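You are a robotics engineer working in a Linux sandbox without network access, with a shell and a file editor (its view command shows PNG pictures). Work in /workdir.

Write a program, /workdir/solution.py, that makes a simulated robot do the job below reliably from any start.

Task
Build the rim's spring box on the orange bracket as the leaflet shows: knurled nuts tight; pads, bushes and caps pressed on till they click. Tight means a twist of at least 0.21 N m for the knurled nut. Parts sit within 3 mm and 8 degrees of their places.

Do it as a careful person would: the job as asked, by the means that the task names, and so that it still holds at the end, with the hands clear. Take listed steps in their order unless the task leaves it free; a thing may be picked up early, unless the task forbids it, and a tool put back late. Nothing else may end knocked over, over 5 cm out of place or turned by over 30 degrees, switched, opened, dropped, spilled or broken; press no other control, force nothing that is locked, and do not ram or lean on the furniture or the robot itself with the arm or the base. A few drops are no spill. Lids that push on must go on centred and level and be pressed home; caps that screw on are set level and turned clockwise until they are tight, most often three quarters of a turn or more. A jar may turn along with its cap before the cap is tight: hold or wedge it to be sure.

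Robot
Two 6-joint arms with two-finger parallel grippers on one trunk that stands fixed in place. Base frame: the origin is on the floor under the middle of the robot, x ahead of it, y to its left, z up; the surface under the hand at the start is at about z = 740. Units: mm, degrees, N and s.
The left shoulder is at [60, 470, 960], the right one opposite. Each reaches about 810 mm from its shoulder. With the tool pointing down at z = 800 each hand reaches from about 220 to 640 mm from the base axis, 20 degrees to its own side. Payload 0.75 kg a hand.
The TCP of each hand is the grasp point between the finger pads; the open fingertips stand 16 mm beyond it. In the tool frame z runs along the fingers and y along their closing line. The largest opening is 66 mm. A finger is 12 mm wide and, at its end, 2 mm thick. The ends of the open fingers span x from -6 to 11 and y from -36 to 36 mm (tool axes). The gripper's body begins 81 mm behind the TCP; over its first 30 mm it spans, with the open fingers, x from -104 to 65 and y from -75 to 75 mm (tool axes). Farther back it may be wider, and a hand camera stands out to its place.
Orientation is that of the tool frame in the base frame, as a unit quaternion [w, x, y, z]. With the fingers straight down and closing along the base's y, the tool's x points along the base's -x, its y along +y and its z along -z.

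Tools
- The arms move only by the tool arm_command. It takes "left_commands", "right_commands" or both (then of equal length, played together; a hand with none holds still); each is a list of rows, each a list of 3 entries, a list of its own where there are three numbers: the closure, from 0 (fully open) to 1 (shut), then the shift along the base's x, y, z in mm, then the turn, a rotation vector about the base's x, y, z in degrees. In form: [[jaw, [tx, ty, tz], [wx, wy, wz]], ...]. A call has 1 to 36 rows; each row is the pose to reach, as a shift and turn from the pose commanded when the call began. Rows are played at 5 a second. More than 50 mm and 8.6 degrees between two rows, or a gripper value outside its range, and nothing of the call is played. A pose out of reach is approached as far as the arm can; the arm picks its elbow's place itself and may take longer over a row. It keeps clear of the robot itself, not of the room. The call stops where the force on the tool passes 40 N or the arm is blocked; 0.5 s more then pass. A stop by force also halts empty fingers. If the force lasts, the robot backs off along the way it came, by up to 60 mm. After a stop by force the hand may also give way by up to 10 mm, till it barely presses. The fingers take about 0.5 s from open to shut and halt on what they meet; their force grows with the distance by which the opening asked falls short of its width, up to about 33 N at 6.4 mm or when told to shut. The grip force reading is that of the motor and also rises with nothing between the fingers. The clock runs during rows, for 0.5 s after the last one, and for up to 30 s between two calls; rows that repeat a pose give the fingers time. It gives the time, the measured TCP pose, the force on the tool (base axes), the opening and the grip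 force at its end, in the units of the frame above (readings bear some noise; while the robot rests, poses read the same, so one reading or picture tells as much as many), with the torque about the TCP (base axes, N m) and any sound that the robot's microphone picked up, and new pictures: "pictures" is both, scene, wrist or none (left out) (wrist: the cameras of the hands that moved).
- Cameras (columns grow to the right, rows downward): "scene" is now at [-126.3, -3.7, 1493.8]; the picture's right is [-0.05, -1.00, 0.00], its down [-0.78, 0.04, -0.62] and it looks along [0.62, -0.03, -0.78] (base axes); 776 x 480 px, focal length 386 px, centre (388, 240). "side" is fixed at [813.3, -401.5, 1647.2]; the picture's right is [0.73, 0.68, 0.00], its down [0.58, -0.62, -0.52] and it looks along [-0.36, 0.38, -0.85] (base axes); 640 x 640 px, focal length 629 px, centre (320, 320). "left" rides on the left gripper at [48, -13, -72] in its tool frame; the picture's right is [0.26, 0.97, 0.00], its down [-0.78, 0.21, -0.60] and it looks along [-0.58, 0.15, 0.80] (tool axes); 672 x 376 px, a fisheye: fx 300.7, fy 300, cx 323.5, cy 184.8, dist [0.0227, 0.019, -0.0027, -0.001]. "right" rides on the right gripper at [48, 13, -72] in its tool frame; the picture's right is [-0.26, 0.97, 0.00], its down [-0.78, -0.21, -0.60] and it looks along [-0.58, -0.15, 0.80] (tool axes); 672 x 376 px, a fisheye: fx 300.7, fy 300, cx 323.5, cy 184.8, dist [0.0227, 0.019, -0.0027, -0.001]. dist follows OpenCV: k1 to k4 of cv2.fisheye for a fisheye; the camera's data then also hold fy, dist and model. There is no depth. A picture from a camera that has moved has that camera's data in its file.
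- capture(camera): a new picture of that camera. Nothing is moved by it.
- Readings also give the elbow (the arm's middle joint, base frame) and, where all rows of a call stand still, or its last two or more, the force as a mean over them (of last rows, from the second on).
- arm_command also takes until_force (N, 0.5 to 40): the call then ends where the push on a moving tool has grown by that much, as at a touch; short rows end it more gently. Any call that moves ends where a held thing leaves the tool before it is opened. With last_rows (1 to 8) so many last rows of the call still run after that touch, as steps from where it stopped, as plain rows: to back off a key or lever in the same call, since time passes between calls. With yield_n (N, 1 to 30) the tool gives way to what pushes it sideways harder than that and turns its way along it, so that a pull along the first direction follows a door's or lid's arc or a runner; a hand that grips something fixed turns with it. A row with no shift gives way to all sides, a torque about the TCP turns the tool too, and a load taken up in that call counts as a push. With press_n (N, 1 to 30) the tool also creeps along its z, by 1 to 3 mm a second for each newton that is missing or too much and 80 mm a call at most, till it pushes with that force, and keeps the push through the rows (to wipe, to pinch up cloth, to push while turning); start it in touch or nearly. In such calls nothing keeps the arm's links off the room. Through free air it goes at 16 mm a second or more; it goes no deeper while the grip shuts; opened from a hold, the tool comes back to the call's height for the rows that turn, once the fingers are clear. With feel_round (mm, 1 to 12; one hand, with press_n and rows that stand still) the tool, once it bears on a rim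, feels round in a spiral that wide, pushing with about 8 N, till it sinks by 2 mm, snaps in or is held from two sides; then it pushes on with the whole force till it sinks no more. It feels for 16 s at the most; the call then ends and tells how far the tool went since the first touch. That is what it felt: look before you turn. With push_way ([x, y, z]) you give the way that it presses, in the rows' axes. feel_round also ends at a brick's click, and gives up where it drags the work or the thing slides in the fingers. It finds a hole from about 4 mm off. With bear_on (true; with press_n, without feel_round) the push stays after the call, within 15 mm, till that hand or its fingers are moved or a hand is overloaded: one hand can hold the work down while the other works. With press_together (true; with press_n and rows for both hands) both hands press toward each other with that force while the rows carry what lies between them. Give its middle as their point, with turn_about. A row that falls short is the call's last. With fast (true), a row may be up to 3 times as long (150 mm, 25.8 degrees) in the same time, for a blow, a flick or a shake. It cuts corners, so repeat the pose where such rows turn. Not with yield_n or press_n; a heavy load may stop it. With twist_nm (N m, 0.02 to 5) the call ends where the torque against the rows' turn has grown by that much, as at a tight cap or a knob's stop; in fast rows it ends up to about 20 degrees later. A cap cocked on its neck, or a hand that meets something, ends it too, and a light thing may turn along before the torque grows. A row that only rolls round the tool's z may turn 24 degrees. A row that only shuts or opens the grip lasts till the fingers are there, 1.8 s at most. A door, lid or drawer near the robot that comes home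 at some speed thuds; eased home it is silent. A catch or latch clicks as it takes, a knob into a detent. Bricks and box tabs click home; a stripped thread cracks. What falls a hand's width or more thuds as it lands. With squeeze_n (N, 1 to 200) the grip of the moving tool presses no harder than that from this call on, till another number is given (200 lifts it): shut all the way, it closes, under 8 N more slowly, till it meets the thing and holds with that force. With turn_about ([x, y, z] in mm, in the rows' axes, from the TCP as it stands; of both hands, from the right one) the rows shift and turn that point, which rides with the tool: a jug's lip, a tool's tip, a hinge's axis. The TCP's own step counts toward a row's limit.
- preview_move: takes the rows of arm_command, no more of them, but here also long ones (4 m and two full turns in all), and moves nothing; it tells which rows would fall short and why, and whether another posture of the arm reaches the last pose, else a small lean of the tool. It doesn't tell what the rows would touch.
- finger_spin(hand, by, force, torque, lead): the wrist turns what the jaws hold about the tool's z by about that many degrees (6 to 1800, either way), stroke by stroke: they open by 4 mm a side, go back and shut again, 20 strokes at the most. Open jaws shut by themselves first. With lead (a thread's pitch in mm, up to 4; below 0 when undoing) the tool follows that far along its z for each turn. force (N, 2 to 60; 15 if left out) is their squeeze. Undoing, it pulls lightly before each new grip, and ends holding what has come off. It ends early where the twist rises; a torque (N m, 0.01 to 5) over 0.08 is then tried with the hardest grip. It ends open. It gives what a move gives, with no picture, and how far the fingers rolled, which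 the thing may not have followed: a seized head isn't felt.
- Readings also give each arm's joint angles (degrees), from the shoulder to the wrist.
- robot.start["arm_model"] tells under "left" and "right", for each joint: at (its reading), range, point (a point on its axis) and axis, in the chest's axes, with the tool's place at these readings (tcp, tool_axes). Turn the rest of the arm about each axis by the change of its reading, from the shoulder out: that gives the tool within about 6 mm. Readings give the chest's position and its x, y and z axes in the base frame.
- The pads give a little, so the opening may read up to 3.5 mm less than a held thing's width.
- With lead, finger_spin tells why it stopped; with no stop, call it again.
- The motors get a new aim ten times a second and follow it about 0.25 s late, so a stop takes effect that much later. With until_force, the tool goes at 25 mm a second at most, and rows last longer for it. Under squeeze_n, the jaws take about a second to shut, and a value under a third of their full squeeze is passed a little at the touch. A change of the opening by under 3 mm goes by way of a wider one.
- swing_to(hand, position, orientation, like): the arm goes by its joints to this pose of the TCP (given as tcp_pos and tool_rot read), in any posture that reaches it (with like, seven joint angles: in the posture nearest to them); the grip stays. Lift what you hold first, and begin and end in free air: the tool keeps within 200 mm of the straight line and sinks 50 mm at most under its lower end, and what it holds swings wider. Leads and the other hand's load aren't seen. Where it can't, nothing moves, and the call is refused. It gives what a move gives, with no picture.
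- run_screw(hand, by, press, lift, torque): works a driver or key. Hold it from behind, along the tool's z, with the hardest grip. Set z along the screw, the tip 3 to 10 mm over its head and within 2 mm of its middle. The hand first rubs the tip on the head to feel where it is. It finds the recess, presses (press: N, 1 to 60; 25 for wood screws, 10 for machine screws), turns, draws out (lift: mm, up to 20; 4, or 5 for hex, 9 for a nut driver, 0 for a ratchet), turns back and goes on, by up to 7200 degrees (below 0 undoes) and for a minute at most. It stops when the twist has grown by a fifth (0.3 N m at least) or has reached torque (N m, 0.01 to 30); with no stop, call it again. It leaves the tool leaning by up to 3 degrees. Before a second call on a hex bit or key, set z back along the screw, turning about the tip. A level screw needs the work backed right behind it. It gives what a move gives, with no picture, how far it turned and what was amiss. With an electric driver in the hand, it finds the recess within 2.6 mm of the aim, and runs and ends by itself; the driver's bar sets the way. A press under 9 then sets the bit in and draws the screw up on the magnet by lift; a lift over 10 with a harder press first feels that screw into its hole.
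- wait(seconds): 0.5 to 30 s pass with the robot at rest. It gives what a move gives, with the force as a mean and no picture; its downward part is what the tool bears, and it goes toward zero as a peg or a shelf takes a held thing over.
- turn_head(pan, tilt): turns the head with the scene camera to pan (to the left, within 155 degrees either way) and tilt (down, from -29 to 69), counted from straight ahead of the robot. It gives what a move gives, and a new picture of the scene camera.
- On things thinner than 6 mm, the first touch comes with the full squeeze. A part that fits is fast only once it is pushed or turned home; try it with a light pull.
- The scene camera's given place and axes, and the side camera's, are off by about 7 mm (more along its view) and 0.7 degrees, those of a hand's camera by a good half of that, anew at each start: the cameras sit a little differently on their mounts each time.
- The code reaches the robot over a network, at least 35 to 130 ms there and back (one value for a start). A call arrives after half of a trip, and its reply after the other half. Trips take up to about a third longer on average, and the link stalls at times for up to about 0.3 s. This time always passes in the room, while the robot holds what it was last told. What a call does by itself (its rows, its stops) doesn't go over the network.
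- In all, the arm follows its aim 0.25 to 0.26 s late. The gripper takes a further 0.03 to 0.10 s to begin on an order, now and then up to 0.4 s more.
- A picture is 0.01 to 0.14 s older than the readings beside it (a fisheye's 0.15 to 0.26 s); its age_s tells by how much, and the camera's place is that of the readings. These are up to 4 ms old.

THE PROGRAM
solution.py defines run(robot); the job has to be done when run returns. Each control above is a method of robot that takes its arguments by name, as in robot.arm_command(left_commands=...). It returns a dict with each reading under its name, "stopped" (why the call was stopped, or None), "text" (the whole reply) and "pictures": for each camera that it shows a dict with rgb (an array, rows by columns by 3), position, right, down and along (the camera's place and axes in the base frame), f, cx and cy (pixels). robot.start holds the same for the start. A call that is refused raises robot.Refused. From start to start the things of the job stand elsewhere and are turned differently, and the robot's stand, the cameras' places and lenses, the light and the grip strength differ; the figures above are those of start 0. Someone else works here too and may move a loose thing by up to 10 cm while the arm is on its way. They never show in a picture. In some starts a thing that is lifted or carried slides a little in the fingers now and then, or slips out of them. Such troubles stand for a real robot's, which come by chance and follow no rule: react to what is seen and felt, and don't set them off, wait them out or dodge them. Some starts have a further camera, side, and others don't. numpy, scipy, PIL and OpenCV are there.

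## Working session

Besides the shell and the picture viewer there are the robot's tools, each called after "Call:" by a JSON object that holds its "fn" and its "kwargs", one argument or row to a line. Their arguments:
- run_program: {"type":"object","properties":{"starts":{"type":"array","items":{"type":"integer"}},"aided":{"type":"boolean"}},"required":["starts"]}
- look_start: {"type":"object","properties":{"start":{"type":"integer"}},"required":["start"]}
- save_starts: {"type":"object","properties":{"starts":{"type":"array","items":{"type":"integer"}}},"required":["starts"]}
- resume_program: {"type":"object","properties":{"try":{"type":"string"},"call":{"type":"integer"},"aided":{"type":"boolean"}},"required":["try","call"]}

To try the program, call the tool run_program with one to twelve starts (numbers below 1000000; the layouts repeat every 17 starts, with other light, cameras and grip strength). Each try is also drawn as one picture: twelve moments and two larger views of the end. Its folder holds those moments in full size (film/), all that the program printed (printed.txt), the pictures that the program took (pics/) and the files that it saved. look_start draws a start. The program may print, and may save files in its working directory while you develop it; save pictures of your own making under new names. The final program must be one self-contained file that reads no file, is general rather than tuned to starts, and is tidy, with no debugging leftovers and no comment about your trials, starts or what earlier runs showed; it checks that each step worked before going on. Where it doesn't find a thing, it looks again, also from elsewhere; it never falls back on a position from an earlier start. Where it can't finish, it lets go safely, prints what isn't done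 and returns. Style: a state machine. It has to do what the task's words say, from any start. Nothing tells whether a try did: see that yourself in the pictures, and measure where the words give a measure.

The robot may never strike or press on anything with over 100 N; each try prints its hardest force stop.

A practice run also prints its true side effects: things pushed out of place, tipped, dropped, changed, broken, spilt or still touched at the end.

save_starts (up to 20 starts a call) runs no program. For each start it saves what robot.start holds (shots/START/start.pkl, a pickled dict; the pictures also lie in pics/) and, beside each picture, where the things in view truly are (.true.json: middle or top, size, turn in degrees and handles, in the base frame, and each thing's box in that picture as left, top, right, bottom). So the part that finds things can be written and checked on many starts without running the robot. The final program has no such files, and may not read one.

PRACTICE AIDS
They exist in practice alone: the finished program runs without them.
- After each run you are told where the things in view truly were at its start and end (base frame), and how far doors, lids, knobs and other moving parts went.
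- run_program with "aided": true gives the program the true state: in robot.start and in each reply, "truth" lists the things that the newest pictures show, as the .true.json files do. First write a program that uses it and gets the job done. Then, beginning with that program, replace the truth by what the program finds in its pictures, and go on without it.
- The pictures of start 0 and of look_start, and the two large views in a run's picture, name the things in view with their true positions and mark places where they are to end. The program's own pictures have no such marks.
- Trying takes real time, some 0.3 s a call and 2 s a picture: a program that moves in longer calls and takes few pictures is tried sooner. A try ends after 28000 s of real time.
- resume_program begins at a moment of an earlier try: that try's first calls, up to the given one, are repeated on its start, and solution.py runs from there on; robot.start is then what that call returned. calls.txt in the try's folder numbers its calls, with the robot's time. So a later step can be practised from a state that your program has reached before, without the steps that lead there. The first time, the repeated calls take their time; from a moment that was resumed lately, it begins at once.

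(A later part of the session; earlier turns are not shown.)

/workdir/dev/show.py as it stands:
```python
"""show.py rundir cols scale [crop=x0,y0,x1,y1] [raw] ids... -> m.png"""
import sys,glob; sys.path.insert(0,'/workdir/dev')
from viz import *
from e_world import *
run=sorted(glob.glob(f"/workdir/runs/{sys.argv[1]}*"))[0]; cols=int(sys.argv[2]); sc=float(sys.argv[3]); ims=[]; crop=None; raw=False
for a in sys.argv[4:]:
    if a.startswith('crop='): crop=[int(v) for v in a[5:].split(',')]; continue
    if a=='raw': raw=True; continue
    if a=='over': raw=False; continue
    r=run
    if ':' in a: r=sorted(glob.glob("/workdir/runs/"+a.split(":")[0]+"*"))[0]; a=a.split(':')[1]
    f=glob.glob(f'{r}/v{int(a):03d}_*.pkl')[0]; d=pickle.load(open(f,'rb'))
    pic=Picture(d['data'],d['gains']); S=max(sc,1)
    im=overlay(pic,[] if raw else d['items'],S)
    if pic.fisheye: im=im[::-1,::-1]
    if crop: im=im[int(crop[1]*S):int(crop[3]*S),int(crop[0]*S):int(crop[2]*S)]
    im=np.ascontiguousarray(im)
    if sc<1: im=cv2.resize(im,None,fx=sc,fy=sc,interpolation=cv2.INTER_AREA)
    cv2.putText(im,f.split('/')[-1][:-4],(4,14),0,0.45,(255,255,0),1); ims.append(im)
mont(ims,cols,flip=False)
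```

View /workdir/m.png

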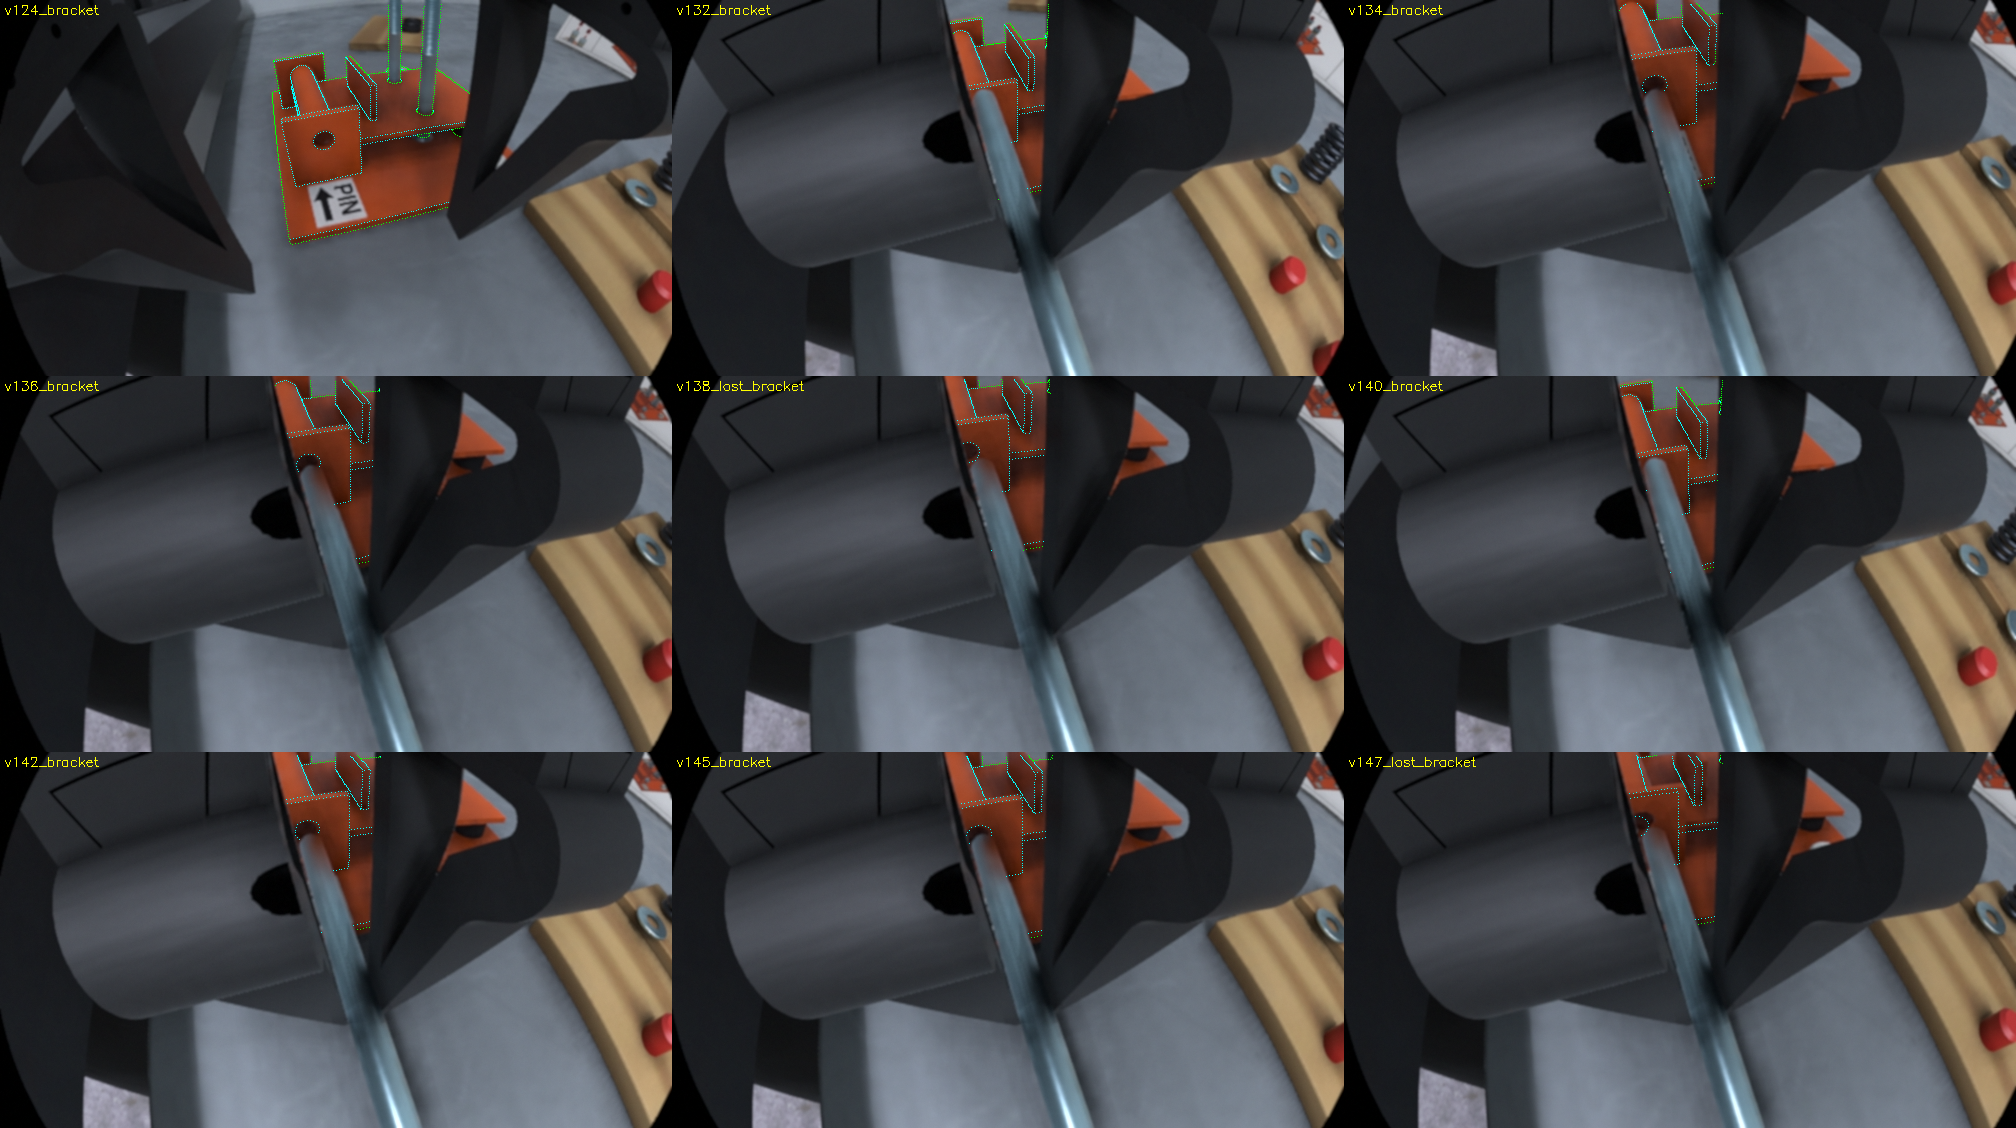

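```bash
cd /workdir; W=170 ./L 049_start211 'CKPT 5 ' 'play|settle' | head -90; echo; W=170 ./L 049_start200 'CKPT 6 ' 'play|settle| part ' | sed -n '/SECURE/,$p' | head -50
```

```text
273 CKPT 5 call 273
273 ==== FETCH pin
276 sight bracket [-2.2 5.9 5.9 1.4 -1.5 0.6] share 0.94 440 v122_bracket
278 sight rack [14.3 -8. 1.2 -0.5 -0.3 2.] share 0.65 268 v123_rack
278 hold pin tool [-18.8 -18.8 88.6] 10.0
280 sight rack [-0.9 2.8 2.3 0.9 -0.1 0.7] share 0.68 223 v124_rack
280 part [0. -0.2 -0.1 -0.7 -0. -0.6] share 0.98 cover 1.0 270 v125_part
282 sight rack [-0.5 0.4 0.1 0.1 -0. 0.1] share 0.66 205 v126_rack
282 part [0. -0.3 -0. 0. -0. -0.] share 0.97 cover 1.0 248 v127_part
286 gap 9.0 33.1
286 off [-0.9 -0.8 -0.6]
287 part [-0.2 -0.1 -0. -0. -0. 0.2] share 0.77 cover 0.76 119 v128_part
287 in hand pin [-0.2 -0.1 -0. -0. -0. 0.2] 0.77
288 ==== FIT pin
288 place [-0. 0. 90.2] 1.0
290 sight bracket [-3. 2.9 2.1 0.6 -0.2 0.1] share 0.78 58 v129_bracket
290 part [-0.1 -0. -0.1 -0. -0.4 0.2] share 0.79 cover 0.79 122 v130_part
290 in hand pin [-0. -0. -0.1 -0. -0.4 0.2] 0.79
293 sight bracket [0.4 -0.4 0.1 0.1 -0. 0.3] share 0.76 22 v131_bracket
293 part [0. -0. 0. -0. -0. 0.1] share 0.78 cover 0.8 122 v132_part
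293 in hand pin [0. -0. 0. -0. -0. 0.1] 0.78
293 line up 1.4 11.5 [0.2 1.2 0.8]
297 sight bracket [0.6 -0.3 -0.1 0.1 -0. 0.2] share 0.87 26 v133_bracket
297 part [0.5 -0.2 -0.1 -0. -0. 1.3] share 0.49 cover 0.83 82 v134_part
297 part [-0. -0.2 -0.1 -0. -0. 1.3] share 0.48 cover 0.83 81 v135_part
297 in hand pin [0.5 -0.3 -0.1 -0. -0. 1.3] 0.49
297 line up 0.8 8.6 [1.7 0.5 0.4]
300 sight bracket [-0.3 0.4 0.3 0.1 -0. 0.1] share 0.75 21 v136_bracket
300 part [0.1 -0. -0. -0. 0. -0.] share 0.52 cover 0.83 88 v137_part
300 part [0.1 -0. -0. -0. 0. -0.] share 0.51 cover 0.83 87 v138_part
300 in hand pin [0.1 -0. -0. -0. 0. -0.] 0.52
300 line up 0.7 10.0 [0.2 0.9 -0.1]
301 feed -47.5 [0.6 1.2 -50.3] [0.7 0.3 0.4] [-2.9, -7.2, 0.8]
302 push 5 9.6 [0.7 0. -50.1] [0.2 0.4 0.2] [-2.0, -9.7, 1.3]
302 MISSED at [0.7 0. -50.1] True
305 sight failed bracket 0.8 24 v139_lost_bracket
305 TROUBLE the bracket is not where it was
305 ==== RECOVER pin
305 CKPT trouble305 call 305
308 ==== FIT pin
308 place [-0.4 0.3 91.8] 2.0
310 sight bracket [-0.2 0.6 -0.7 0.2 0. -0.4] share 0.94 64 v141_bracket
310 part [0.2 0. 1.1 0. 0.5 -1.] share 0.79 cover 0.79 125 v142_part
310 in hand pin [0.1 0.1 1.2 0. 0.5 -1.] 0.79
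312 sight bracket [0.3 0.1 0.1 -0. -0. 0.1] share 0.84 32 v143_bracket
312 part [0. -0. 0. -0. -0. -0.] share 0.8 cover 0.8 128 v144_part
312 in hand pin [0. 0. 0. -0. -0. -0.] 0.8
312 line up 1.5 9.1 [-0.2 -0. 0.2]
317 sight bracket [0.4 0.2 0.4 0. 0. 0.2] share 0.83 29 v145_bracket
317 part [-0.1 -0.1 -0. -0. -0. 0.2] share 0.78 cover 0.8 126 v146_part
317 in hand pin [-0.1 -0.1 -0. -0. -0. 0.2] 0.78
317 line up 0.4 10.2 [0.6 0.5 -0.3]
318 feed -47.5 [0.4 0.8 -50.7] [0.2 0.6 0.2] [-2.7, -5.7, -0.2]
319 push 5 5.3 [0.8 -0.5 -49.] [0.1 0.4 0.3] [-1.4, -5.3, 0.1]
319 ==== FIX pin
320 feed -32.7 [0.4 0.5 -37.4] [0.6 0.6 -0.1] [-1.4, -4.6, 0.5]
321 feed -16.3 [0.5 0.6 -20.1] [0.6 0.5 0.1] [-3.4, -5.4, -0.2]
322 feed 0.0 [1.9 0.5 -3.] [0.4 0.4 -0.] [-2.2, -6.3, 0.3]
323 sight bracket [-0. 0.3 -0.4 0. 0.2 -0.] share 0.89 196 v147_bracket
323 part [-0.6 0. 0.1 0. 0.2 -0.3] share 0.67 cover 0.75 108 v148_part
323 part [0. 0. 0.1 0. 0.2 -0.2] share 0.67 cover 0.75 110 v149_part
323 part [-0.7 -0.2 -5. -0. 0.2 -0.3] share 0.65 cover 0.75 106 v150_part
323 in hand pin [-0.6 0. 0.1 0. 0.2 -0.3] 0.67
323 pin in [1.7 0.3 -2.8]
327 ==== SECURE pin
329 sight bracket [4. -11.3 -7.2 -0.1 0.3 -1.2] share 0.71 463 v151_bracket
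330 sight bracket [0. -1. -1.9 -2.2 0. -0.1] share 0.92 599 v152_bracket
330 part [-0.2 -0.1 3.7 0.5 -0.1 -0.] share 0.95 cover 0.74 197 v153_part
330 part [-0.2 0. -11.5 0.5 -0.1 -0.] share 0.95 cover 0.74 197 v154_part
330 part [0.1 0.1 -11.1 0. -0.4 0.] share 0.7 cover 0.58 122 v155_part
330 part [-0. 0.1 -7.8 -0. -0.2 0.] share 0.63 cover 0.3 83 v156_part
330 part [-0.2 0.2 -11.3 -0. -0. 0.] share 0.46 cover 0.18 48 v157_part
330 part [0. -0. 1.1 -0. 0. -0.] share 0.29 cover 0.18 22 v158_part
330 INSPECT pin [-0.2 -0.1 -78.5 0.5 -0.1 -0.] 0.95 0.74 
336 sight failed bracket 0.35714285714285715 40 v159_lost_bracket
336 TROUBLE the bracket is not where it was
336 ==== RECOVER pin
336 CKPT trouble336 call 336
341 ==== SEARCH pin
343 sight bracket [-3.7 13.3 6.2 2.1 -0.7 1.1] share 0.91 458 v161_bracket
343 part [-1.1 0.3 7.7 0. 0.2 -0.] share 0.94 cover 0.93 198 v162_part
343 part [-1.1 0.3 -7.8 0. 0.2 -0.] share 0.93 cover 0.93 197 v163_part
343 part [-1. 0.3 7.5 0. 0.1 0.] share 0.74 cover 0.9 114 v164_part
343 part [-0.9 0.3 -7.9 0. 0.1 0.] share 0.74 cover 0.9 114 v165_part
343 part [-0.8 0.2 -7.6 -0. -0.1 0.] share 0.56 cover 0.67 67 v166_part
343 part [-0.6 0.2 -8.7 -0.1 -0.3 0.] share 0.41 cover 0.55 37 v167_part
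343 INSPECT pin [-1.1 0.3 -74.6 0. 0.2 -0.] 0.94 0.93 
343 ==== SECURE pin
345 sight bracket [4. -11.5 -6. -0.1 0.7 -1.2] share 0.7 467 v168_bracket
346 sight bracket [-0.2 -1.1 -2. -2. 0. 0.1] share 0.93 622 v169_bracket

468 ==== SECURE pin cap
471 sight bracket [0.1 1.1 0. -0.1 0. -0.6] share 0.95 292 v233_bracket
474 ==== CHECK pin cap
476 sight bracket [1.4 2.4 -1.8 0. -0.2 -0.5] share 0.88 325 v234_bracket
476 INSPECT pin cap [0.2 -0. -0.4 0. 0.1 -0.] 1.0 0.99 
476 ==== NEXT cup
476 CKPT 7 call 476
476 ==== FETCH cup
479 sight left tray [-5.1 5. 3.3 1.9 3.1 -0.3] share 0.94 299 v236_left_tray
479 hold cup tool [0. 0. -42.] 4.0
481 sight left tray [-0.3 -0.4 0.4 -0.1 0.3 -0.] share 0.96 309 v237_left_tray
483 sight left tray [-0.4 0. 0.1 -0. 0.1 -0.] share 0.97 313 v239_left_tray
487 gap 30.6 33.0
487 off [-0.2 1.6 0.1]
488 sight left tray [-0.2 0.1 -0.3 0.1 0. 0.] share 0.99 194 v241_left_tray
488 off [-0. 1.5 0.4]
488 in hand cup [-0.2 -0. -0.5 -0. -0.1 -0.] 0.84
489 ==== FIT cup
489 place [-0. 0.1 36.] 3.0
491 sight bracket [-4.2 5.7 1. 1.8 2.3 0.3] share 0.75 276 v243_bracket
491 in hand cup [0.4 0. -0.5 0. -0.3 -0.] 0.95
493 sight bracket [-0.3 -1.1 -0.1 -0.2 0.2 0.1] share 0.73 285 v245_bracket
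493 in hand cup [0. 0. -0. 0. -0. 0.] 0.93
493 line up 2.1 11.9 [-0.3 0. 0.1]
499 sight bracket [-1. 0.1 0.6 0. 0.2 0.] share 0.7 288 v247_bracket
499 in hand cup [0. 0. -0. 0. -0. 0.] 0.92
499 line up 1.1 7.7 [-0.3 0.1 -0.3]
504 sight bracket [1. -0.4 0.2 -0.1 -0.1 -0.1] share 0.7 283 v249_bracket
504 in hand cup [0. -0. -0. 0. -0. 0.] 0.93
504 line up 0.2 7.9 [-0.1 -0.1 -0.1]
505 dip [-0.4 0.2 79.4] [-2.3, 4.4, 1.5]
505 ==== FIX cup
506 feed 59.1 [-0.1 -0.5 58.7] [0.2 -0. -0.1] [0.2, -0.4, 1.1]
507 feed 38.7 [0.2 -0.6 38.1] [0.1 0. -0.1] [0.8, 0.1, 1.8]
508 feed 18.4 [-0.6 0. 18.7] [0.1 0. -0.1] [0.4, 0.1, 2.4]
509 feed -2.0 [-0.5 -0.1 0.9] [0.1 0. -0.1] [-1.2, 4.2, 8.5]
512 ==== SECURE cup
512 ==== CHECK cup
514 sight bracket [-0.5 -0.1 0.3 -0. 0.3 -0.] share 0.8 328 v251_bracket
514 INSPECT cup [-0.3 -0.8 0.3 0.2 -0. -0.] 0.76 0.88 
514 ==== NEXT cup
514 CKPT 8 call 514
514 ==== FETCH cup
514 hold cup tool [-1.3 -4.9 -30.] 6.0
516 sight left tray [0.2 -0.5 -0.8 0.3 -0.1 -0.] share 0.98 225 v253_left_tray
518 sight left tray [0.1 0.5 0. 0.2 -0.1 0.] share 0.98 221 v255_left_tray
522 gap 31.1 33.0
522 off [-0.6 0.3 0.6]
523 sight left tray [-0.5 -0.1 -0.1 0. -0. 0.1] share 0.89 75 v257_left_tray
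523 off [-0.1 -0. 0.7]
```

```bash
cd /workdir; for d in runs/04[789]*; do echo "$(basename $d): $(sed -n '/==== FIT pin$/,/==== FIX pin$/p' $d/log.txt | grep -E 'in hand pin|feed|push |MISSED|felt|failed' | sed 's/^\[[^]]*\] *//; s/  */ /g; s/\[ /[/g' | awk '/in hand/{if(!n++)printf "%s ", $0; next} /feed/{printf "| F %s %s %s %s ", $3,$4,$5,$(NF-1); next} /push/{printf "P %s %s %s %s ", $3,$4,$5,$6; next} /MISSED/{printf "MISS "; next} {printf "%s ", $1$2}' | sed 's/in hand pin//')"; done | cut -c1-260; python3 dev/show.py 049_start202 4 2.0 crop=230,0,430,200 raw 132 134 136 138 140 142 145 147
```

```text
047_start18:  [1.1 -0. -1.2 -0. 0.2 0.1] 0.81 | F [0.6 -0.2 -48.6] -4.2, 
047_start19:  [1.1 -0. -1.2 -0. 0.4 0.1] 0.91 | F [-0.2 -0.4 -47.2] -5.1, 
047_start20:  [-0.2 0. -0.4 0. 0.5 0.2] 0.82 | F [0.5 -1.7 -49. -4.8, 
047_start21:  [1.1 -0.1 -1.3 -0. 0.4 0.3] 0.77 | F [-0. 0.4 -48.9] -3.9, 
047_start22:  [2.6 0. -1.8 -0. -0.4 0.3] 0.86 | F [-0.1 -0.9 -47.4] -4.9, 
047_start23:  [-0.1 -0.1 -0.9 -0. 0.9 0.1] 0.88 | F [1.4 -1.5 -45.7] -3.4, 
047_start24:  [1. 0.1 0.3 0. -0.3 0.3] 0.85 | F [1.1 1.2 -47.6] -4.8, 
047_start25:  [2.3 -0. -1.6 -0. 0.1 -0.1] 0.85 | F [1.9 0.5 -53.6] -9.4, P 10.4 [1.1 -0.7 -50.3] MISS felt[1.5 
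047_start27:  [-0.2 0.1 1.1 0. 0.2 0.2] 0.81 | F [0.5 -1.4 -47.4] -4.3, 
047_start28:  [-0.1 0. -1.2 0. 0.2 0. ] 0.86 | F [-0.2 0.8 -47.2] -4.4, 
047_start30:  [0.8 -0. -1.1 -0. 0.5 -0.1] 0.91 | F [0.3 0.3 -46.7] -4.5, 
047_start31:  [0.2 -0.2 -3.5 -0. -0.4 0.8] 0.84 | F [-0.1 -0.6 -48. -4.4, 
048_start102:  [2. 0. -1.2 0. -0.2 -0. ] 0.9 | F [-0.5 -0.1 -47.7] -2.5, 
048_start104:  [0. -0.2 -1.1 -0. 1.1 0.5] 0.78 | F [0.5 -0.5 -48. -4.1, 
048_start105:  [0.2 0. -0.3 0. 0.3 0.1] 0.91 | F [0.7 -0. -47. -4.8, 
048_start107:  [2.6 -0. -2.1 -0. 0.1 -0. ] 0.84 | F [0.2 -1.1 -46.7] -4.8, 
048_start108:  [1.4 -0.1 -1.4 -0. 0.2 0.3] 0.69 | F [-0.5 0.1 -48. -4.4, 
048_start110:  [3.3 0.1 -2.1 0. -0.1 -0.2] 0.89 | F [-0.3 -0.1 -48.2] -3.4, 
048_start111:  [-0.1 -0.1 -1.5 -0. 0.1 0.5] 0.79 sightfailed | F [-0.2 0.5 -49.1] -4.8, 
048_start112:  [0.3 0. -0.3 0. 0.3 0.1] 0.88 | F [0.7 -2.1 -51.9] -7.4, P 6.8 [1.2 -3. -49.9] MISS | F [1. -0. -48.7] -4.7, 
048_start114:  [-0.1 -0. -0.9 0. 0.6 0.2] 0.87 | F [0.9 -1.4 -48.5] -4.2, 
048_start116:  [-0.2 -0. -0.7 0. 0.7 0.1] 0.92 | F [1.1 -0.2 -46.9] -3.5, 
048_start117:  [2.3 0. -1.6 0. -0.1 0. ] 0.81 | F [-0.6 -0.2 -47.6] -3.7, 
048_start118:  [-0.1 0. -0.6 -0. 0.1 0. ] 0.8 | F [0.7 0.8 -44.3] -4.4, 
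049_start200:  [0. -0. -1.2 0. 0.3 0.1] 0.88 | F [1.1 -0.4 -49. -4.0, 
049_start201:  [3.2 0.1 -1.7 0. -0.4 -0. ] 0.92 | F [-0.1 0.8 -47.9] -4.2, 
049_start202:  [3.5 0. -2.1 0. -0.3 0.2] 0.81 | F [2.1 -3.6 -55.5] -10.2, MISS sightfailed | F [1.5 -2. -56.8] -10.7, MISS sightfailed 
049_start203:  [-0.3 0. -0.4 0. 0.4 0.1] 0.87 | F [0.4 -2.2 -48.9] -5.2, 
049_start204:  [1.4 0. -1.1 0. -0. 0.2] 0.86 | F [0.8 1.5 -52.4] -7.2, P 8.6 [1.2 0.4 -50.1] MISS | F [1.3 -0.7 -47.9] -4.2, 
049_start205:  [2.2 0.1 0.1 0. -0.2 0. ] 0.82 | F [-0. -0.2 -47.1] -3.9, 
049_start206:  [1.6 -0.1 -1.2 -0. 0.4 0.4] 0.85 | F [-0.2 -1.3 -49. -5.0, 
049_start207:  [0. 0.1 -0.7 0. 0.3 0.1] 0.88 | F [0.3 -0.5 -48.4] -5.7, 
049_start208:  [1.6 -0. -1.3 0. 0. 0.3] 0.84 | F [0.9 -0.3 -47.5] -4.1, 
049_start209:  [1.8 0. -1.7 0. 0.2 -0. ] 0.87 | F [-0.3 0.1 -47.8] -3.7, 
049_start210:  [-0.1 -0. -1. 0. 0.2 0.2] 0.87 | F [1.4 0.1 -45.1] -3.9, 
049_start211:  [-0. -0. -0.1 -0. -0.4 0.2] 0.79 | F [0.6 1.2 -50.3] -7.2, P 9.6 [0.7 0. -50.1] MISS sightfailed | F [0.4 0.8 -50.7] -5.7, P 5.3 [0.8 -0.5 -49. 
```

View /workdir/m.png

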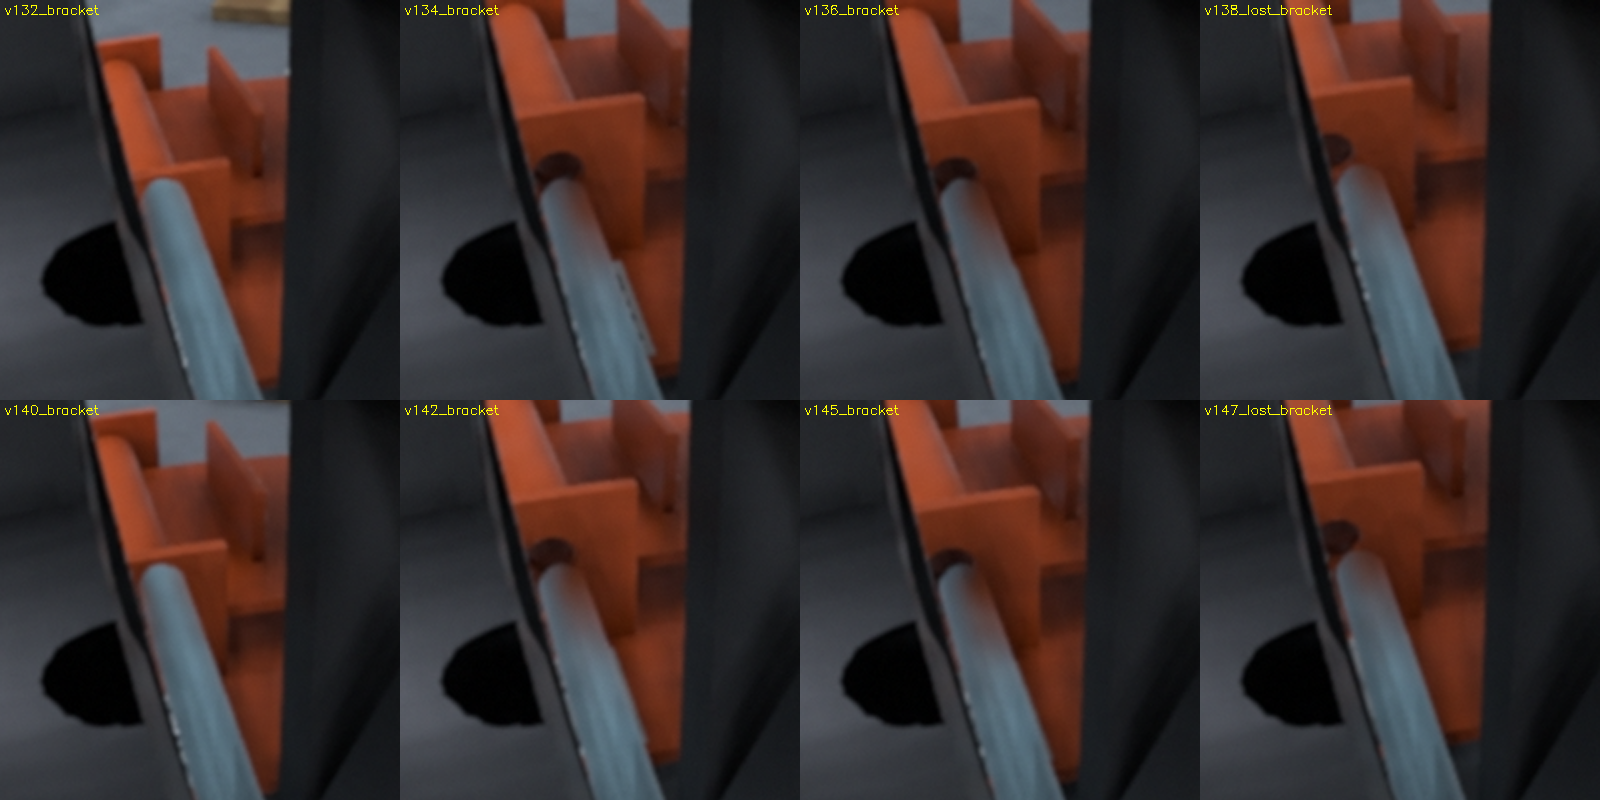

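```bash
cd /workdir; grep -E "LOOK FOR pin \[|HUNT pin \[" runs/0*/log.txt | sed 's/np.float64//g; s/runs.//; s/.log.txt:\[[^]]*\]//' | awk '{n=split($0,a," "); printf "%s ... %s\n", substr($0,1,215), a[n]}' | cut -c1-240
```

```text
047_start25 HUNT pin [265.5 -55.   31.3] [(0.63, [270.0, -90.0, 0.0]), (0.59, [230.0, 50.0, 0.0]), (0.57, [230.0, 80.0, 0.0]), (0.65, [620.0, -175.0, 0.0])] v177_head ... v177_head
047_start25 LOOK FOR pin [270. -90.   0.] 125 [((0.83), 'table', [279.0, -22.0, 7.0], [0.0, 1.0, -0.0]), ((0.72), 'bracket', [393.0, -61.0, 11.0], [-0.0, 1.0, -0.0]), ((0.71), 'right tray', [576.0, -268.0, 19.0], [- ... v179_hunt
047_start25 LOOK FOR pin [279.3 -21.7   7. ] 93.875 [((0.69), 'table', [281.0, -66.0, 7.0], [-0.0, 1.0, -0.0])] TRUE [251.0,-107.0,762.0]T79 v181_hunt ... v181_hunt
047_start25 LOOK FOR pin [280.7 -65.5   7.1] 93.875 [((0.73), 'table', [274.0, -81.0, 7.0], [-0.0, 1.0, -0.0]), ((0.59), 'table', [274.0, -64.0, 7.0], [0.0, -1.0, -0.0])] TRUE [251.0,-107.0,762.0]T79 v183_hunt ... v183_hunt
047_start25 HUNT pin [274.4 -80.9   7.1] [(0.64, [275.0, -85.0, 0.0]), (0.6, [230.0, -85.0, 0.0]), (0.61, [230.0, -55.0, 0.0]), (0.64, [620.0, -175.0, 0.0])] v197_head ... v197_head
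047_start25 LOOK FOR pin [275. -85.   0.] 125 [((0.75), 'table', [286.0, -70.0, 7.0], [0.0, -1.0, -0.0]), ((0.69), 'right tray', [573.0, -256.0, 19.0], [-0.3, 1.0, -0.0]), ((0.69), 'right tray', [559.0, -218.0, 19.0 ... v199_hunt
047_start25 LOOK FOR pin [285.6 -70.1   7.1] 93.875 [((0.63), 'table', [279.0, -90.0, 7.0], [-0.1, 1.0, -0.0]), ((0.45), 'table', [207.0, 8.0, 7.0], [0.4, -0.9, -0.0])] TRUE [258.0,-122.0,762.0]T79 v201_hunt ... v201_hunt
047_start25 LOOK FOR pin [278.7 -90.2   7.1] 93.875 [((0.79), 'table', [278.0, -111.0, 7.0], [-0.1, 1.0, -0.0]), ((0.63), 'table', [275.0, -71.0, 7.0], [0.1, -1.0, -0.0])] TRUE [258.0,-122.0,762.0]T79 v203_hunt ... v203_hunt
047_start25 HUNT pin [ 277.7 -104.9    7.6] [(0.61, [275.0, -100.0, 0.0]), (0.62, [230.0, -60.0, 0.0]), (0.6, [230.0, -85.0, 0.0]), (0.64, [620.0, -175.0, 0.0])] v209_head ... v209_head
047_start25 LOOK FOR pin [ 275. -100.    0.] 125 [((0.88), 'bracket', [398.0, -68.0, 11.0], [-0.0, 1.0, -0.0]), ((0.75), 'table', [287.0, -35.0, 7.0], [0.0, 1.0, -0.0]), ((0.7), 'right tray', [561.0, -208.0, 18.0],  ... v211_hunt
047_start25 LOOK FOR pin [397.9 -67.5  10.8] 93.875 [] TRUE [257.0,-123.0,762.0]T79 v213_hunt ... v213_hunt
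047_start25 LOOK FOR pin [286.7 -34.5   6.8] 93.875 [((0.64), 'table', [285.0, -90.0, 7.0], [0.0, -1.0, -0.0])] TRUE [257.0,-123.0,762.0]T79 v215_hunt ... v215_hunt
047_start25 LOOK FOR pin [285.4 -90.    7. ] 93.875 [((0.61), 'table', [280.0, -25.0, 7.0], [0.1, 1.0, -0.0])] TRUE [257.0,-123.0,762.0]T79 v217_hunt ... v217_hunt
047_start25 HUNT pin [281.3 -49.3   7. ] [(0.62, [265.0, -100.0, 0.0]), (0.58, [255.0, -185.0, 0.0]), (0.56, [400.0, 5.0, 0.0]), (0.66, [620.0, -175.0, 0.0])] v223_head ... v223_head
047_start25 LOOK FOR pin [ 265. -100.    0.] 125 [((0.7), 'right tray', [568.0, -257.0, 20.0], [-0.0, 1.0, -0.0]), ((0.68), 'table', [276.0, -89.0, 7.0], [0.0, -1.0, -0.0]), ((0.59), 'right tray', [560.0, -205.0, 19 ... v225_hunt
047_start25 LOOK FOR pin [ 568.3 -256.8   20.1] 93.875 [] TRUE [251.0,-131.0,761.0]T79 v227_hunt ... v227_hunt
047_start25 LOOK FOR pin [276.3 -89.4   7.1] 93.875 [((0.61), 'table', [261.0, -65.0, 7.0], [0.1, -1.0, -0.0]), ((0.4), 'table', [197.0, -24.0, 7.0], [-0.4, 0.9, -0.0])] TRUE [251.0,-131.0,761.0]T79 v229_hunt ... v229_hunt
047_start25 LOOK FOR pin [260.6 -65.4   7.1] 93.875 [((0.65), 'table', [268.0, -101.0, 7.0], [-0.1, 1.0, -0.0]), ((0.62), 'table', [260.0, -23.0, 7.0], [-0.1, 1.0, -0.0]), ((0.33), 'table', [226.0, -17.0, 7.0], [-0. ... v231_hunt
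047_start25 HUNT pin [ 263.5 -103.1    7.3] [(0.61, [265.0, -100.0, 0.0]), (0.58, [255.0, -185.0, 0.0]), (0.56, [400.0, 5.0, 0.0]), (0.65, [620.0, -175.0, 0.0])] v237_head ... v237_head
047_start25 LOOK FOR pin [ 265. -100.    0.] 125 [((0.91), 'bracket', [388.0, -80.0, 11.0], [-0.0, 1.0, -0.0]), ((0.74), 'right tray', [567.0, -216.0, 20.0], [0.2, -1.0, -0.0]), ((0.68), 'table', [275.0, -86.0, 7.0] ... v239_hunt
047_start25 LOOK FOR pin [387.7 -80.1  10.8] 93.875 [] TRUE [251.0,-131.0,761.0]T79 v241_hunt ... v241_hunt
047_start25 LOOK FOR pin [ 566.6 -215.6   20.2] 93.875 [((0.55), 'table', [610.0, -223.0, 7.0], [-0.0, 1.0, -0.0]), ((0.4), 'table', [613.0, -204.0, 7.0], [-0.1, 1.0, -0.0])] TRUE [251.0,-131.0,761.0]T79 v243_hunt ... v243_hunt
047_start25 LOOK FOR pin [ 255. -185.    0.] 125 [((0.79), 'table', [251.0, -27.0, 7.0], [0.1, 1.0, -0.0]), ((0.71), 'table', [252.0, -112.0, 7.0], [-0.0, 1.0, -0.0]), ((0.54), 'table', [700.0, -25.0, 7.0], [-0.5, - ... v245_hunt
047_start25 LOOK FOR pin [251.3 -27.3   7.2] 93.875 [((0.58), 'table', [269.0, -61.0, 7.0], [0.0, -1.0, -0.0]), ((0.49), 'table', [226.0, -43.0, 7.0], [-0.1, 1.0, -0.0])] TRUE [251.0,-131.0,761.0]T79 v247_hunt ... v247_hunt
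047_start25 LOOK FOR pin [268.6 -60.5   7. ] 93.875 [((0.69), 'table', [260.0, -80.0, 7.0], [-0.1, 1.0, -0.0]), ((0.66), 'table', [262.0, -105.0, 7.0], [0.1, -1.0, -0.0]), ((0.48), 'table', [186.0, 46.0, 7.0], [0.4, ... v249_hunt
049_start202 HUNT pin [ 280. -300.    7.] [(0.72, [270.0, -70.0, 0.0]), (0.66, [230.0, -60.0, 0.0]), (0.64, [230.0, -25.0, 0.0]), (0.64, [230.0, 0.0, 0.0])] v150_head ... v150_head
049_start202 LOOK FOR pin [270. -70.   0.] 125 [((0.7), 'bracket', [399.0, -54.0, 11.0], [-0.0, 1.0, -0.0]), ((0.65), 'table', [600.0, -183.0, 8.0], [0.4, -0.9, -0.0]), ((0.62), 'rack', [686.0, -247.0, 19.0], [0.2,  ... v152_hunt
049_start202 LOOK FOR pin [399.1 -53.7  10.8] 93.875 [((0.6), 'table', [443.0, -99.0, 7.0], [1.0, 0.0, -0.0]), ((0.58), 'table', [322.0, -96.0, 7.0], [1.0, 0.0, -0.0]), ((0.56), 'table', [302.0, -97.0, 7.0], [1.0, 0 ... v154_hunt
049_start202 LOOK FOR pin [443.3 -98.9   6.8] 93.875 [((0.62), 'table', [433.0, -95.0, 7.0], [1.0, 0.0, -0.0]), ((0.61), 'table', [426.0, -95.0, 7.0], [1.0, 0.0, -0.0]), ((0.61), 'table', [433.0, -95.0, 7.0], [1.0,  ... v156_hunt
049_start202 HUNT pin [436.5 -96.3   7. ] [(0.72, [270.0, -70.0, 0.0]), (0.66, [230.0, -60.0, 0.0]), (0.64, [230.0, -25.0, 0.0]), (0.64, [230.0, 0.0, 0.0])] v186_head ... v186_head
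049_start202 LOOK FOR pin [270. -70.   0.] 125 [((0.7), 'table', [607.0, -192.0, 8.0], [0.4, -0.9, -0.0]), ((0.69), 'table', [607.0, -199.0, 8.0], [0.4, -0.9, -0.0]), ((0.62), 'right tray', [520.0, -170.0, 20.0], [0 ... v188_hunt
049_start202 LOOK FOR pin [ 606.6 -191.9    7.6] 93.875 [((0.54), 'table', [535.0, -223.0, 7.0], [-0.0, 1.0, -0.0]), ((0.44), 'table', [533.0, -174.0, 7.0], [-0.0, 1.0, -0.0]), ((0.43), 'table', [630.0, -200.0, 7.0] ... v190_hunt
049_start202 LOOK FOR pin [ 606.7 -199.     8.2] 93.875 [((1.02), 'table', [494.0, -226.0, 7.0], [1.0, 0.2, -0.0]), ((0.48), 'table', [536.0, -235.0, 7.0], [-0.0, 1.0, -0.0]), ((0.46), 'table', [684.0, -205.0, 7.0], ... v192_hunt
049_start202 LOOK FOR pin [ 494.2 -225.7    6.8] 93.875 [((0.5), 'table', [591.0, -129.0, 7.0], [1.0, 0.3, -0.0]), ((0.45), 'table', [533.0, -244.0, 8.0], [0.0, -1.0, -0.0]), ((0.45), 'table', [533.0, -245.0, 7.0],  ... v194_hunt
049_start202 LOOK FOR pin [436.5 -96.3   7. ] 125 [((0.61), 'table', [420.0, -103.0, 7.0], [1.0, 0.0, -0.0]), ((0.6), 'table', [384.0, -103.0, 7.0], [1.0, 0.0, -0.0]), ((0.55), 'table', [449.0, -102.0, 7.0], [-1.0,  ... v196_hunt
049_start202 LOOK FOR pin [ 419.8 -102.6    7. ] 93.875 [((0.59), 'table', [439.0, -95.0, 7.0], [1.0, 0.0, -0.0]), ((0.58), 'table', [439.0, -95.0, 7.0], [1.0, 0.0, -0.0]), ((0.57), 'table', [427.0, -95.0, 7.0], [1. ... v198_hunt
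049_start202 LOOK FOR pin [439.  -95.    6.9] 93.875 [((0.65), 'table', [426.0, -95.0, 7.0], [1.0, 0.0, -0.0]), ((0.61), 'table', [400.0, -96.0, 7.0], [1.0, 0.0, -0.0]), ((0.6), 'table', [439.0, -95.0, 7.0], [-1.0,  ... v200_hunt
049_start202 HUNT pin [422.3 -97.5   6.9] [(0.72, [270.0, -70.0, 0.0]), (0.66, [230.0, -60.0, 0.0]), (0.64, [230.0, -25.0, 0.0]), (0.64, [230.0, 0.0, 0.0])] v230_head ... v230_head
049_start202 LOOK FOR pin [270. -70.   0.] 125 [((0.67), 'table', [608.0, -202.0, 8.0], [0.4, -0.9, -0.0]), ((0.65), 'table', [613.0, -204.0, 7.0], [0.3, -0.9, -0.0]), ((0.63), 'table', [238.0, 2.0, 7.0], [0.0, -1.0 ... v232_hunt
049_start202 LOOK FOR pin [ 608.  -202.5    8.4] 93.875 [((0.65), 'table', [735.0, -140.0, 7.0], [-0.8, -0.5, -0.0]), ((0.57), 'table', [494.0, -227.0, 7.0], [1.0, 0.1, -0.0]), ((0.51), 'rack', [684.0, -212.0, 19.0] ... v234_hunt
049_start202 LOOK FOR pin [ 734.8 -140.3    7.1] 93.875 [((0.38), 'table', [759.0, -86.0, 7.0], [-0.9, 0.4, -0.0]), ((0.37), 'table', [687.0, -30.0, 7.0], [0.3, -1.0, -0.0]), ((0.24), 'table', [676.0, -179.0, 7.0],  ... v236_hunt
049_start202 LOOK FOR pin [ 612.9 -203.8    6.7] 93.875 [((1.02), 'table', [494.0, -232.0, 7.0], [1.0, 0.1, -0.0]), ((0.55), 'table', [536.0, -245.0, 7.0], [-0.0, 1.0, -0.0]), ((0.49), 'table', [635.0, -215.0, 7.0], ... v238_hunt
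049_start202 LOOK FOR pin [ 493.9 -231.6    6.9] 93.875 [((0.41), 'table', [533.0, -249.0, 7.0], [0.0, -1.0, -0.0]), ((0.41), 'right tray', [503.0, -380.0, 19.0], [0.2, -1.0, -0.0]), ((0.39), 'table', [533.0, -254.0 ... v240_hunt
049_start202 LOOK FOR pin [422.3 -97.5   6.9] 125 [((0.56), 'table', [426.0, -103.0, 7.0], [1.0, 0.0, -0.0]), ((0.54), 'table', [450.0, -103.0, 7.0], [-1.0, -0.0, -0.0]), ((0.51), 'table', [395.0, -103.0, 7.0], [1.0 ... v242_hunt
049_start202 LOOK FOR pin [ 425.5 -103.2    7. ] 93.875 [((0.55), 'table', [442.0, -96.0, 7.0], [1.0, 0.0, -0.0]), ((0.53), 'table', [419.0, -96.0, 7.0], [1.0, 0.0, -0.0]), ((0.52), 'table', [440.0, -96.0, 7.0], [1. ... v244_hunt
049_start202 LOOK FOR pin [ 449.7 -103.     7. ] 93.875 [((0.69), 'table', [426.0, -96.0, 7.0], [1.0, 0.0, -0.0]), ((0.62), 'table', [455.0, -96.0, 7.0], [-1.0, -0.0, -0.0]), ((0.54), 'table', [458.0, -96.0, 7.0], [ ... v246_hunt
049_start202 LOOK FOR pin [425.8 -96.4   7.1] 93.875 [((0.59), 'table', [438.0, -96.0, 7.0], [1.0, 0.0, -0.0]), ((0.58), 'table', [437.0, -96.0, 7.0], [1.0, 0.0, -0.0]), ((0.57), 'table', [446.0, -95.0, 7.0], [1.0,  ... v248_hunt
049_start202 HUNT pin [439.1 -97.9   6.8] [(0.72, [270.0, -70.0, 0.0]), (0.66, [230.0, -60.0, 0.0]), (0.64, [230.0, -25.0, 0.0]), (0.64, [230.0, 0.0, 0.0])] v278_head ... v278_head
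049_start202 LOOK FOR pin [270. -70.   0.] 125 [((0.66), 'table', [607.0, -204.0, 9.0], [0.4, -0.9, -0.0]), ((0.65), 'rack', [680.0, -235.0, 19.0], [-0.6, 0.8, -0.0]), ((0.64), 'table', [614.0, -205.0, 7.0], [0.3, - ... v280_hunt
049_start202 LOOK FOR pin [ 607.2 -203.9    8.9] 93.875 [((1.02), 'table', [485.0, -229.0, 7.0], [1.0, 0.1, -0.0]), ((0.89), 'table', [735.0, -141.0, 7.0], [0.9, 0.5, -0.0]), ((0.48), 'rack', [681.0, -200.0, 19.0],  ... v282_hunt
049_start202 LOOK FOR pin [ 485.  -229.4    7. ] 93.875 [((0.48), 'table', [583.0, -142.0, 7.0], [-0.9, -0.5, -0.0]), ((0.44), 'table', [534.0, -266.0, 7.0], [0.0, 1.0, -0.0]), ((0.41), 'right tray', [466.0, -316.0, ... v284_hunt
049_start202 LOOK FOR pin [ 679.6 -234.9   19. ] 93.875 [((0.53), 'table', [692.0, -217.0, 7.0], [0.3, -0.9, -0.0]), ((0.52), 'table', [694.0, -222.0, 7.0], [-0.3, 1.0, -0.0]), ((0.48), 'table', [693.0, -224.0, 7.0] ... v286_hunt
049_start202 LOOK FOR pin [439.1 -97.9   6.8] 125 [((0.66), 'table', [330.0, 99.0, 7.0], [1.0, 0.0, -0.0]), ((0.64), 'table', [395.0, 32.0, 7.0], [-0.2, 1.0, -0.0]), ((0.64), 'table', [504.0, -143.0, 7.0], [-0.9, 0. ... v288_hunt
049_start202 LOOK FOR pin [330.   98.7   6.8] 93.875 [((0.58), 'table', [322.0, 100.0, 7.0], [1.0, -0.0, -0.0]), ((0.55), 'table', [320.0, 100.0, 7.0], [1.0, -0.0, -0.0]), ((0.54), 'table', [332.0, 100.0, 7.0], [1.0 ... v290_hunt
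049_start202 LOOK FOR pin [321.9  99.6   7.1] 93.875 [((0.49), 'table', [276.0, 99.0, 7.0], [1.0, -0.0, -0.0]), ((0.49), 'table', [307.0, 99.0, 7.0], [1.0, 0.0, -0.0]), ((0.48), 'table', [312.0, 99.0, 7.0], [-1.0, 0 ... v292_hunt
049_start202 LOOK FOR pin [394.9  31.6   7. ] 93.875 [((0.63), 'bracket', [368.0, -115.0, 32.0], [0.0, -1.0, -0.0]), ((0.49), 'table', [464.0, -90.0, 8.0], [1.0, -0.1, -0.0]), ((0.46), 'table', [402.0, -22.0, 7.0],  ... v294_hunt
049_start202 LOOK FOR pin [ 367.8 -115.5   31.5] 93.875 [((1.02), 'table', [228.0, -89.0, 7.0], [-1.0, 0.2, -0.0]), ((0.69), 'table', [367.0, -176.0, 7.0], [0.0, 1.0, -0.0]), ((0.66), 'table', [366.0, -135.0, 7.0],  ... v296_hunt
049_start202 HUNT pin [228.5 -89.3   7. ] [(0.72, [270.0, -70.0, 0.0]), (0.66, [230.0, -60.0, 0.0]), (0.65, [230.0, -25.0, 0.0]), (0.64, [230.0, 0.0, 0.0])] v325_head ... v325_head
049_start202 LOOK FOR pin [270. -70.   0.] 125 [((0.63), 'table', [610.0, -204.0, 8.0], [0.3, -0.9, -0.0]), ((0.63), 'table', [609.0, -203.0, 8.0], [0.3, -0.9, -0.0]), ((0.62), 'right tray', [522.0, -170.0, 19.0], [ ... v327_hunt
049_start202 LOOK FOR pin [ 609.9 -203.5    8. ] 93.875 [((0.58), 'table', [494.0, -225.0, 7.0], [1.0, 0.1, -0.0]), ((0.47), 'table', [536.0, -234.0, 7.0], [-0.0, 1.0, -0.0]), ((0.47), 'table', [535.0, -166.0, 7.0], ... v329_hunt
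049_start202 LOOK FOR pin [ 494.  -225.     6.9] 93.875 [((0.76), 'table', [606.0, -126.0, 7.0], [0.9, 0.3, -0.0]), ((0.47), 'right tray', [526.0, -252.0, 19.0], [0.0, 1.0, -0.0]), ((0.46), 'table', [575.0, -333.0,  ... v331_hunt
049_start202 HUNT pin [630.  -99.1   7.3] [(0.72, [270.0, -70.0, 0.0]), (0.66, [230.0, -55.0, 0.0]), (0.64, [230.0, -25.0, 0.0]), (0.64, [230.0, 0.0, 0.0])] v361_head ... v361_head
049_start202 LOOK FOR pin [270. -70.   0.] 125 [((0.85), 'table', [402.0, -51.0, 7.0], [0.2, -1.0, -0.0]), ((0.79), 'rack', [670.0, -236.0, 19.0], [-0.6, 0.8, -0.0]), ((0.68), 'table', [598.0, -182.0, 7.0], [0.5, -0 ... v363_hunt
049_start202 LOOK FOR pin [402.5 -51.2   7. ] 93.875 [((0.69), 'table', [456.0, -100.0, 7.0], [1.0, 0.0, -0.0]), ((0.69), 'table', [456.0, -100.0, 7.0], [1.0, 0.0, -0.0]), ((0.67), 'table', [449.0, -100.0, 7.0], [1. ... v365_hunt
049_start202 LOOK FOR pin [456.  -99.9   7.2] 93.875 [((0.67), 'table', [436.0, -94.0, 7.0], [1.0, 0.0, -0.0]), ((0.62), 'table', [447.0, -94.0, 7.0], [1.0, 0.0, -0.0]), ((0.6), 'table', [451.0, -94.0, 7.0], [-1.0,  ... v367_hunt
049_start202 HUNT pin [436.8 -96.4   6.8] [(0.72, [270.0, -70.0, 0.0]), (0.66, [230.0, -55.0, 0.0]), (0.64, [230.0, -25.0, 0.0]), (0.64, [230.0, 0.0, 0.0])] v397_head ... v397_head
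049_start202 LOOK FOR pin [270. -70.   0.] 125 [((0.93), 'table', [593.0, -173.0, 7.0], [0.5, -0.9, -0.0]), ((0.68), 'table', [603.0, -200.0, 9.0], [0.4, -0.9, -0.0]), ((0.62), 'table', [238.0, 2.0, 7.0], [0.0, -1.0 ... v399_hunt
049_start202 LOOK FOR pin [ 592.8 -172.6    6.9] 93.875 [((0.62), 'table', [650.0, -268.0, 7.0], [0.3, -1.0, -0.0]), ((0.61), 'table', [651.0, -273.0, 7.0], [0.3, -1.0, -0.0]), ((0.6), 'table', [644.0, -250.0, 7.0], ... v401_hunt
049_start202 LOOK FOR pin [ 649.7 -267.5    7.1] 93.875 [((0.98), 'table', [524.0, -288.0, 7.0], [1.0, 0.1, -0.0]), ((0.65), 'table', [684.0, -203.0, 7.0], [0.3, -1.0, -0.0]), ((0.53), 'table', [660.0, -301.0, 7.0], ... v403_hunt
```

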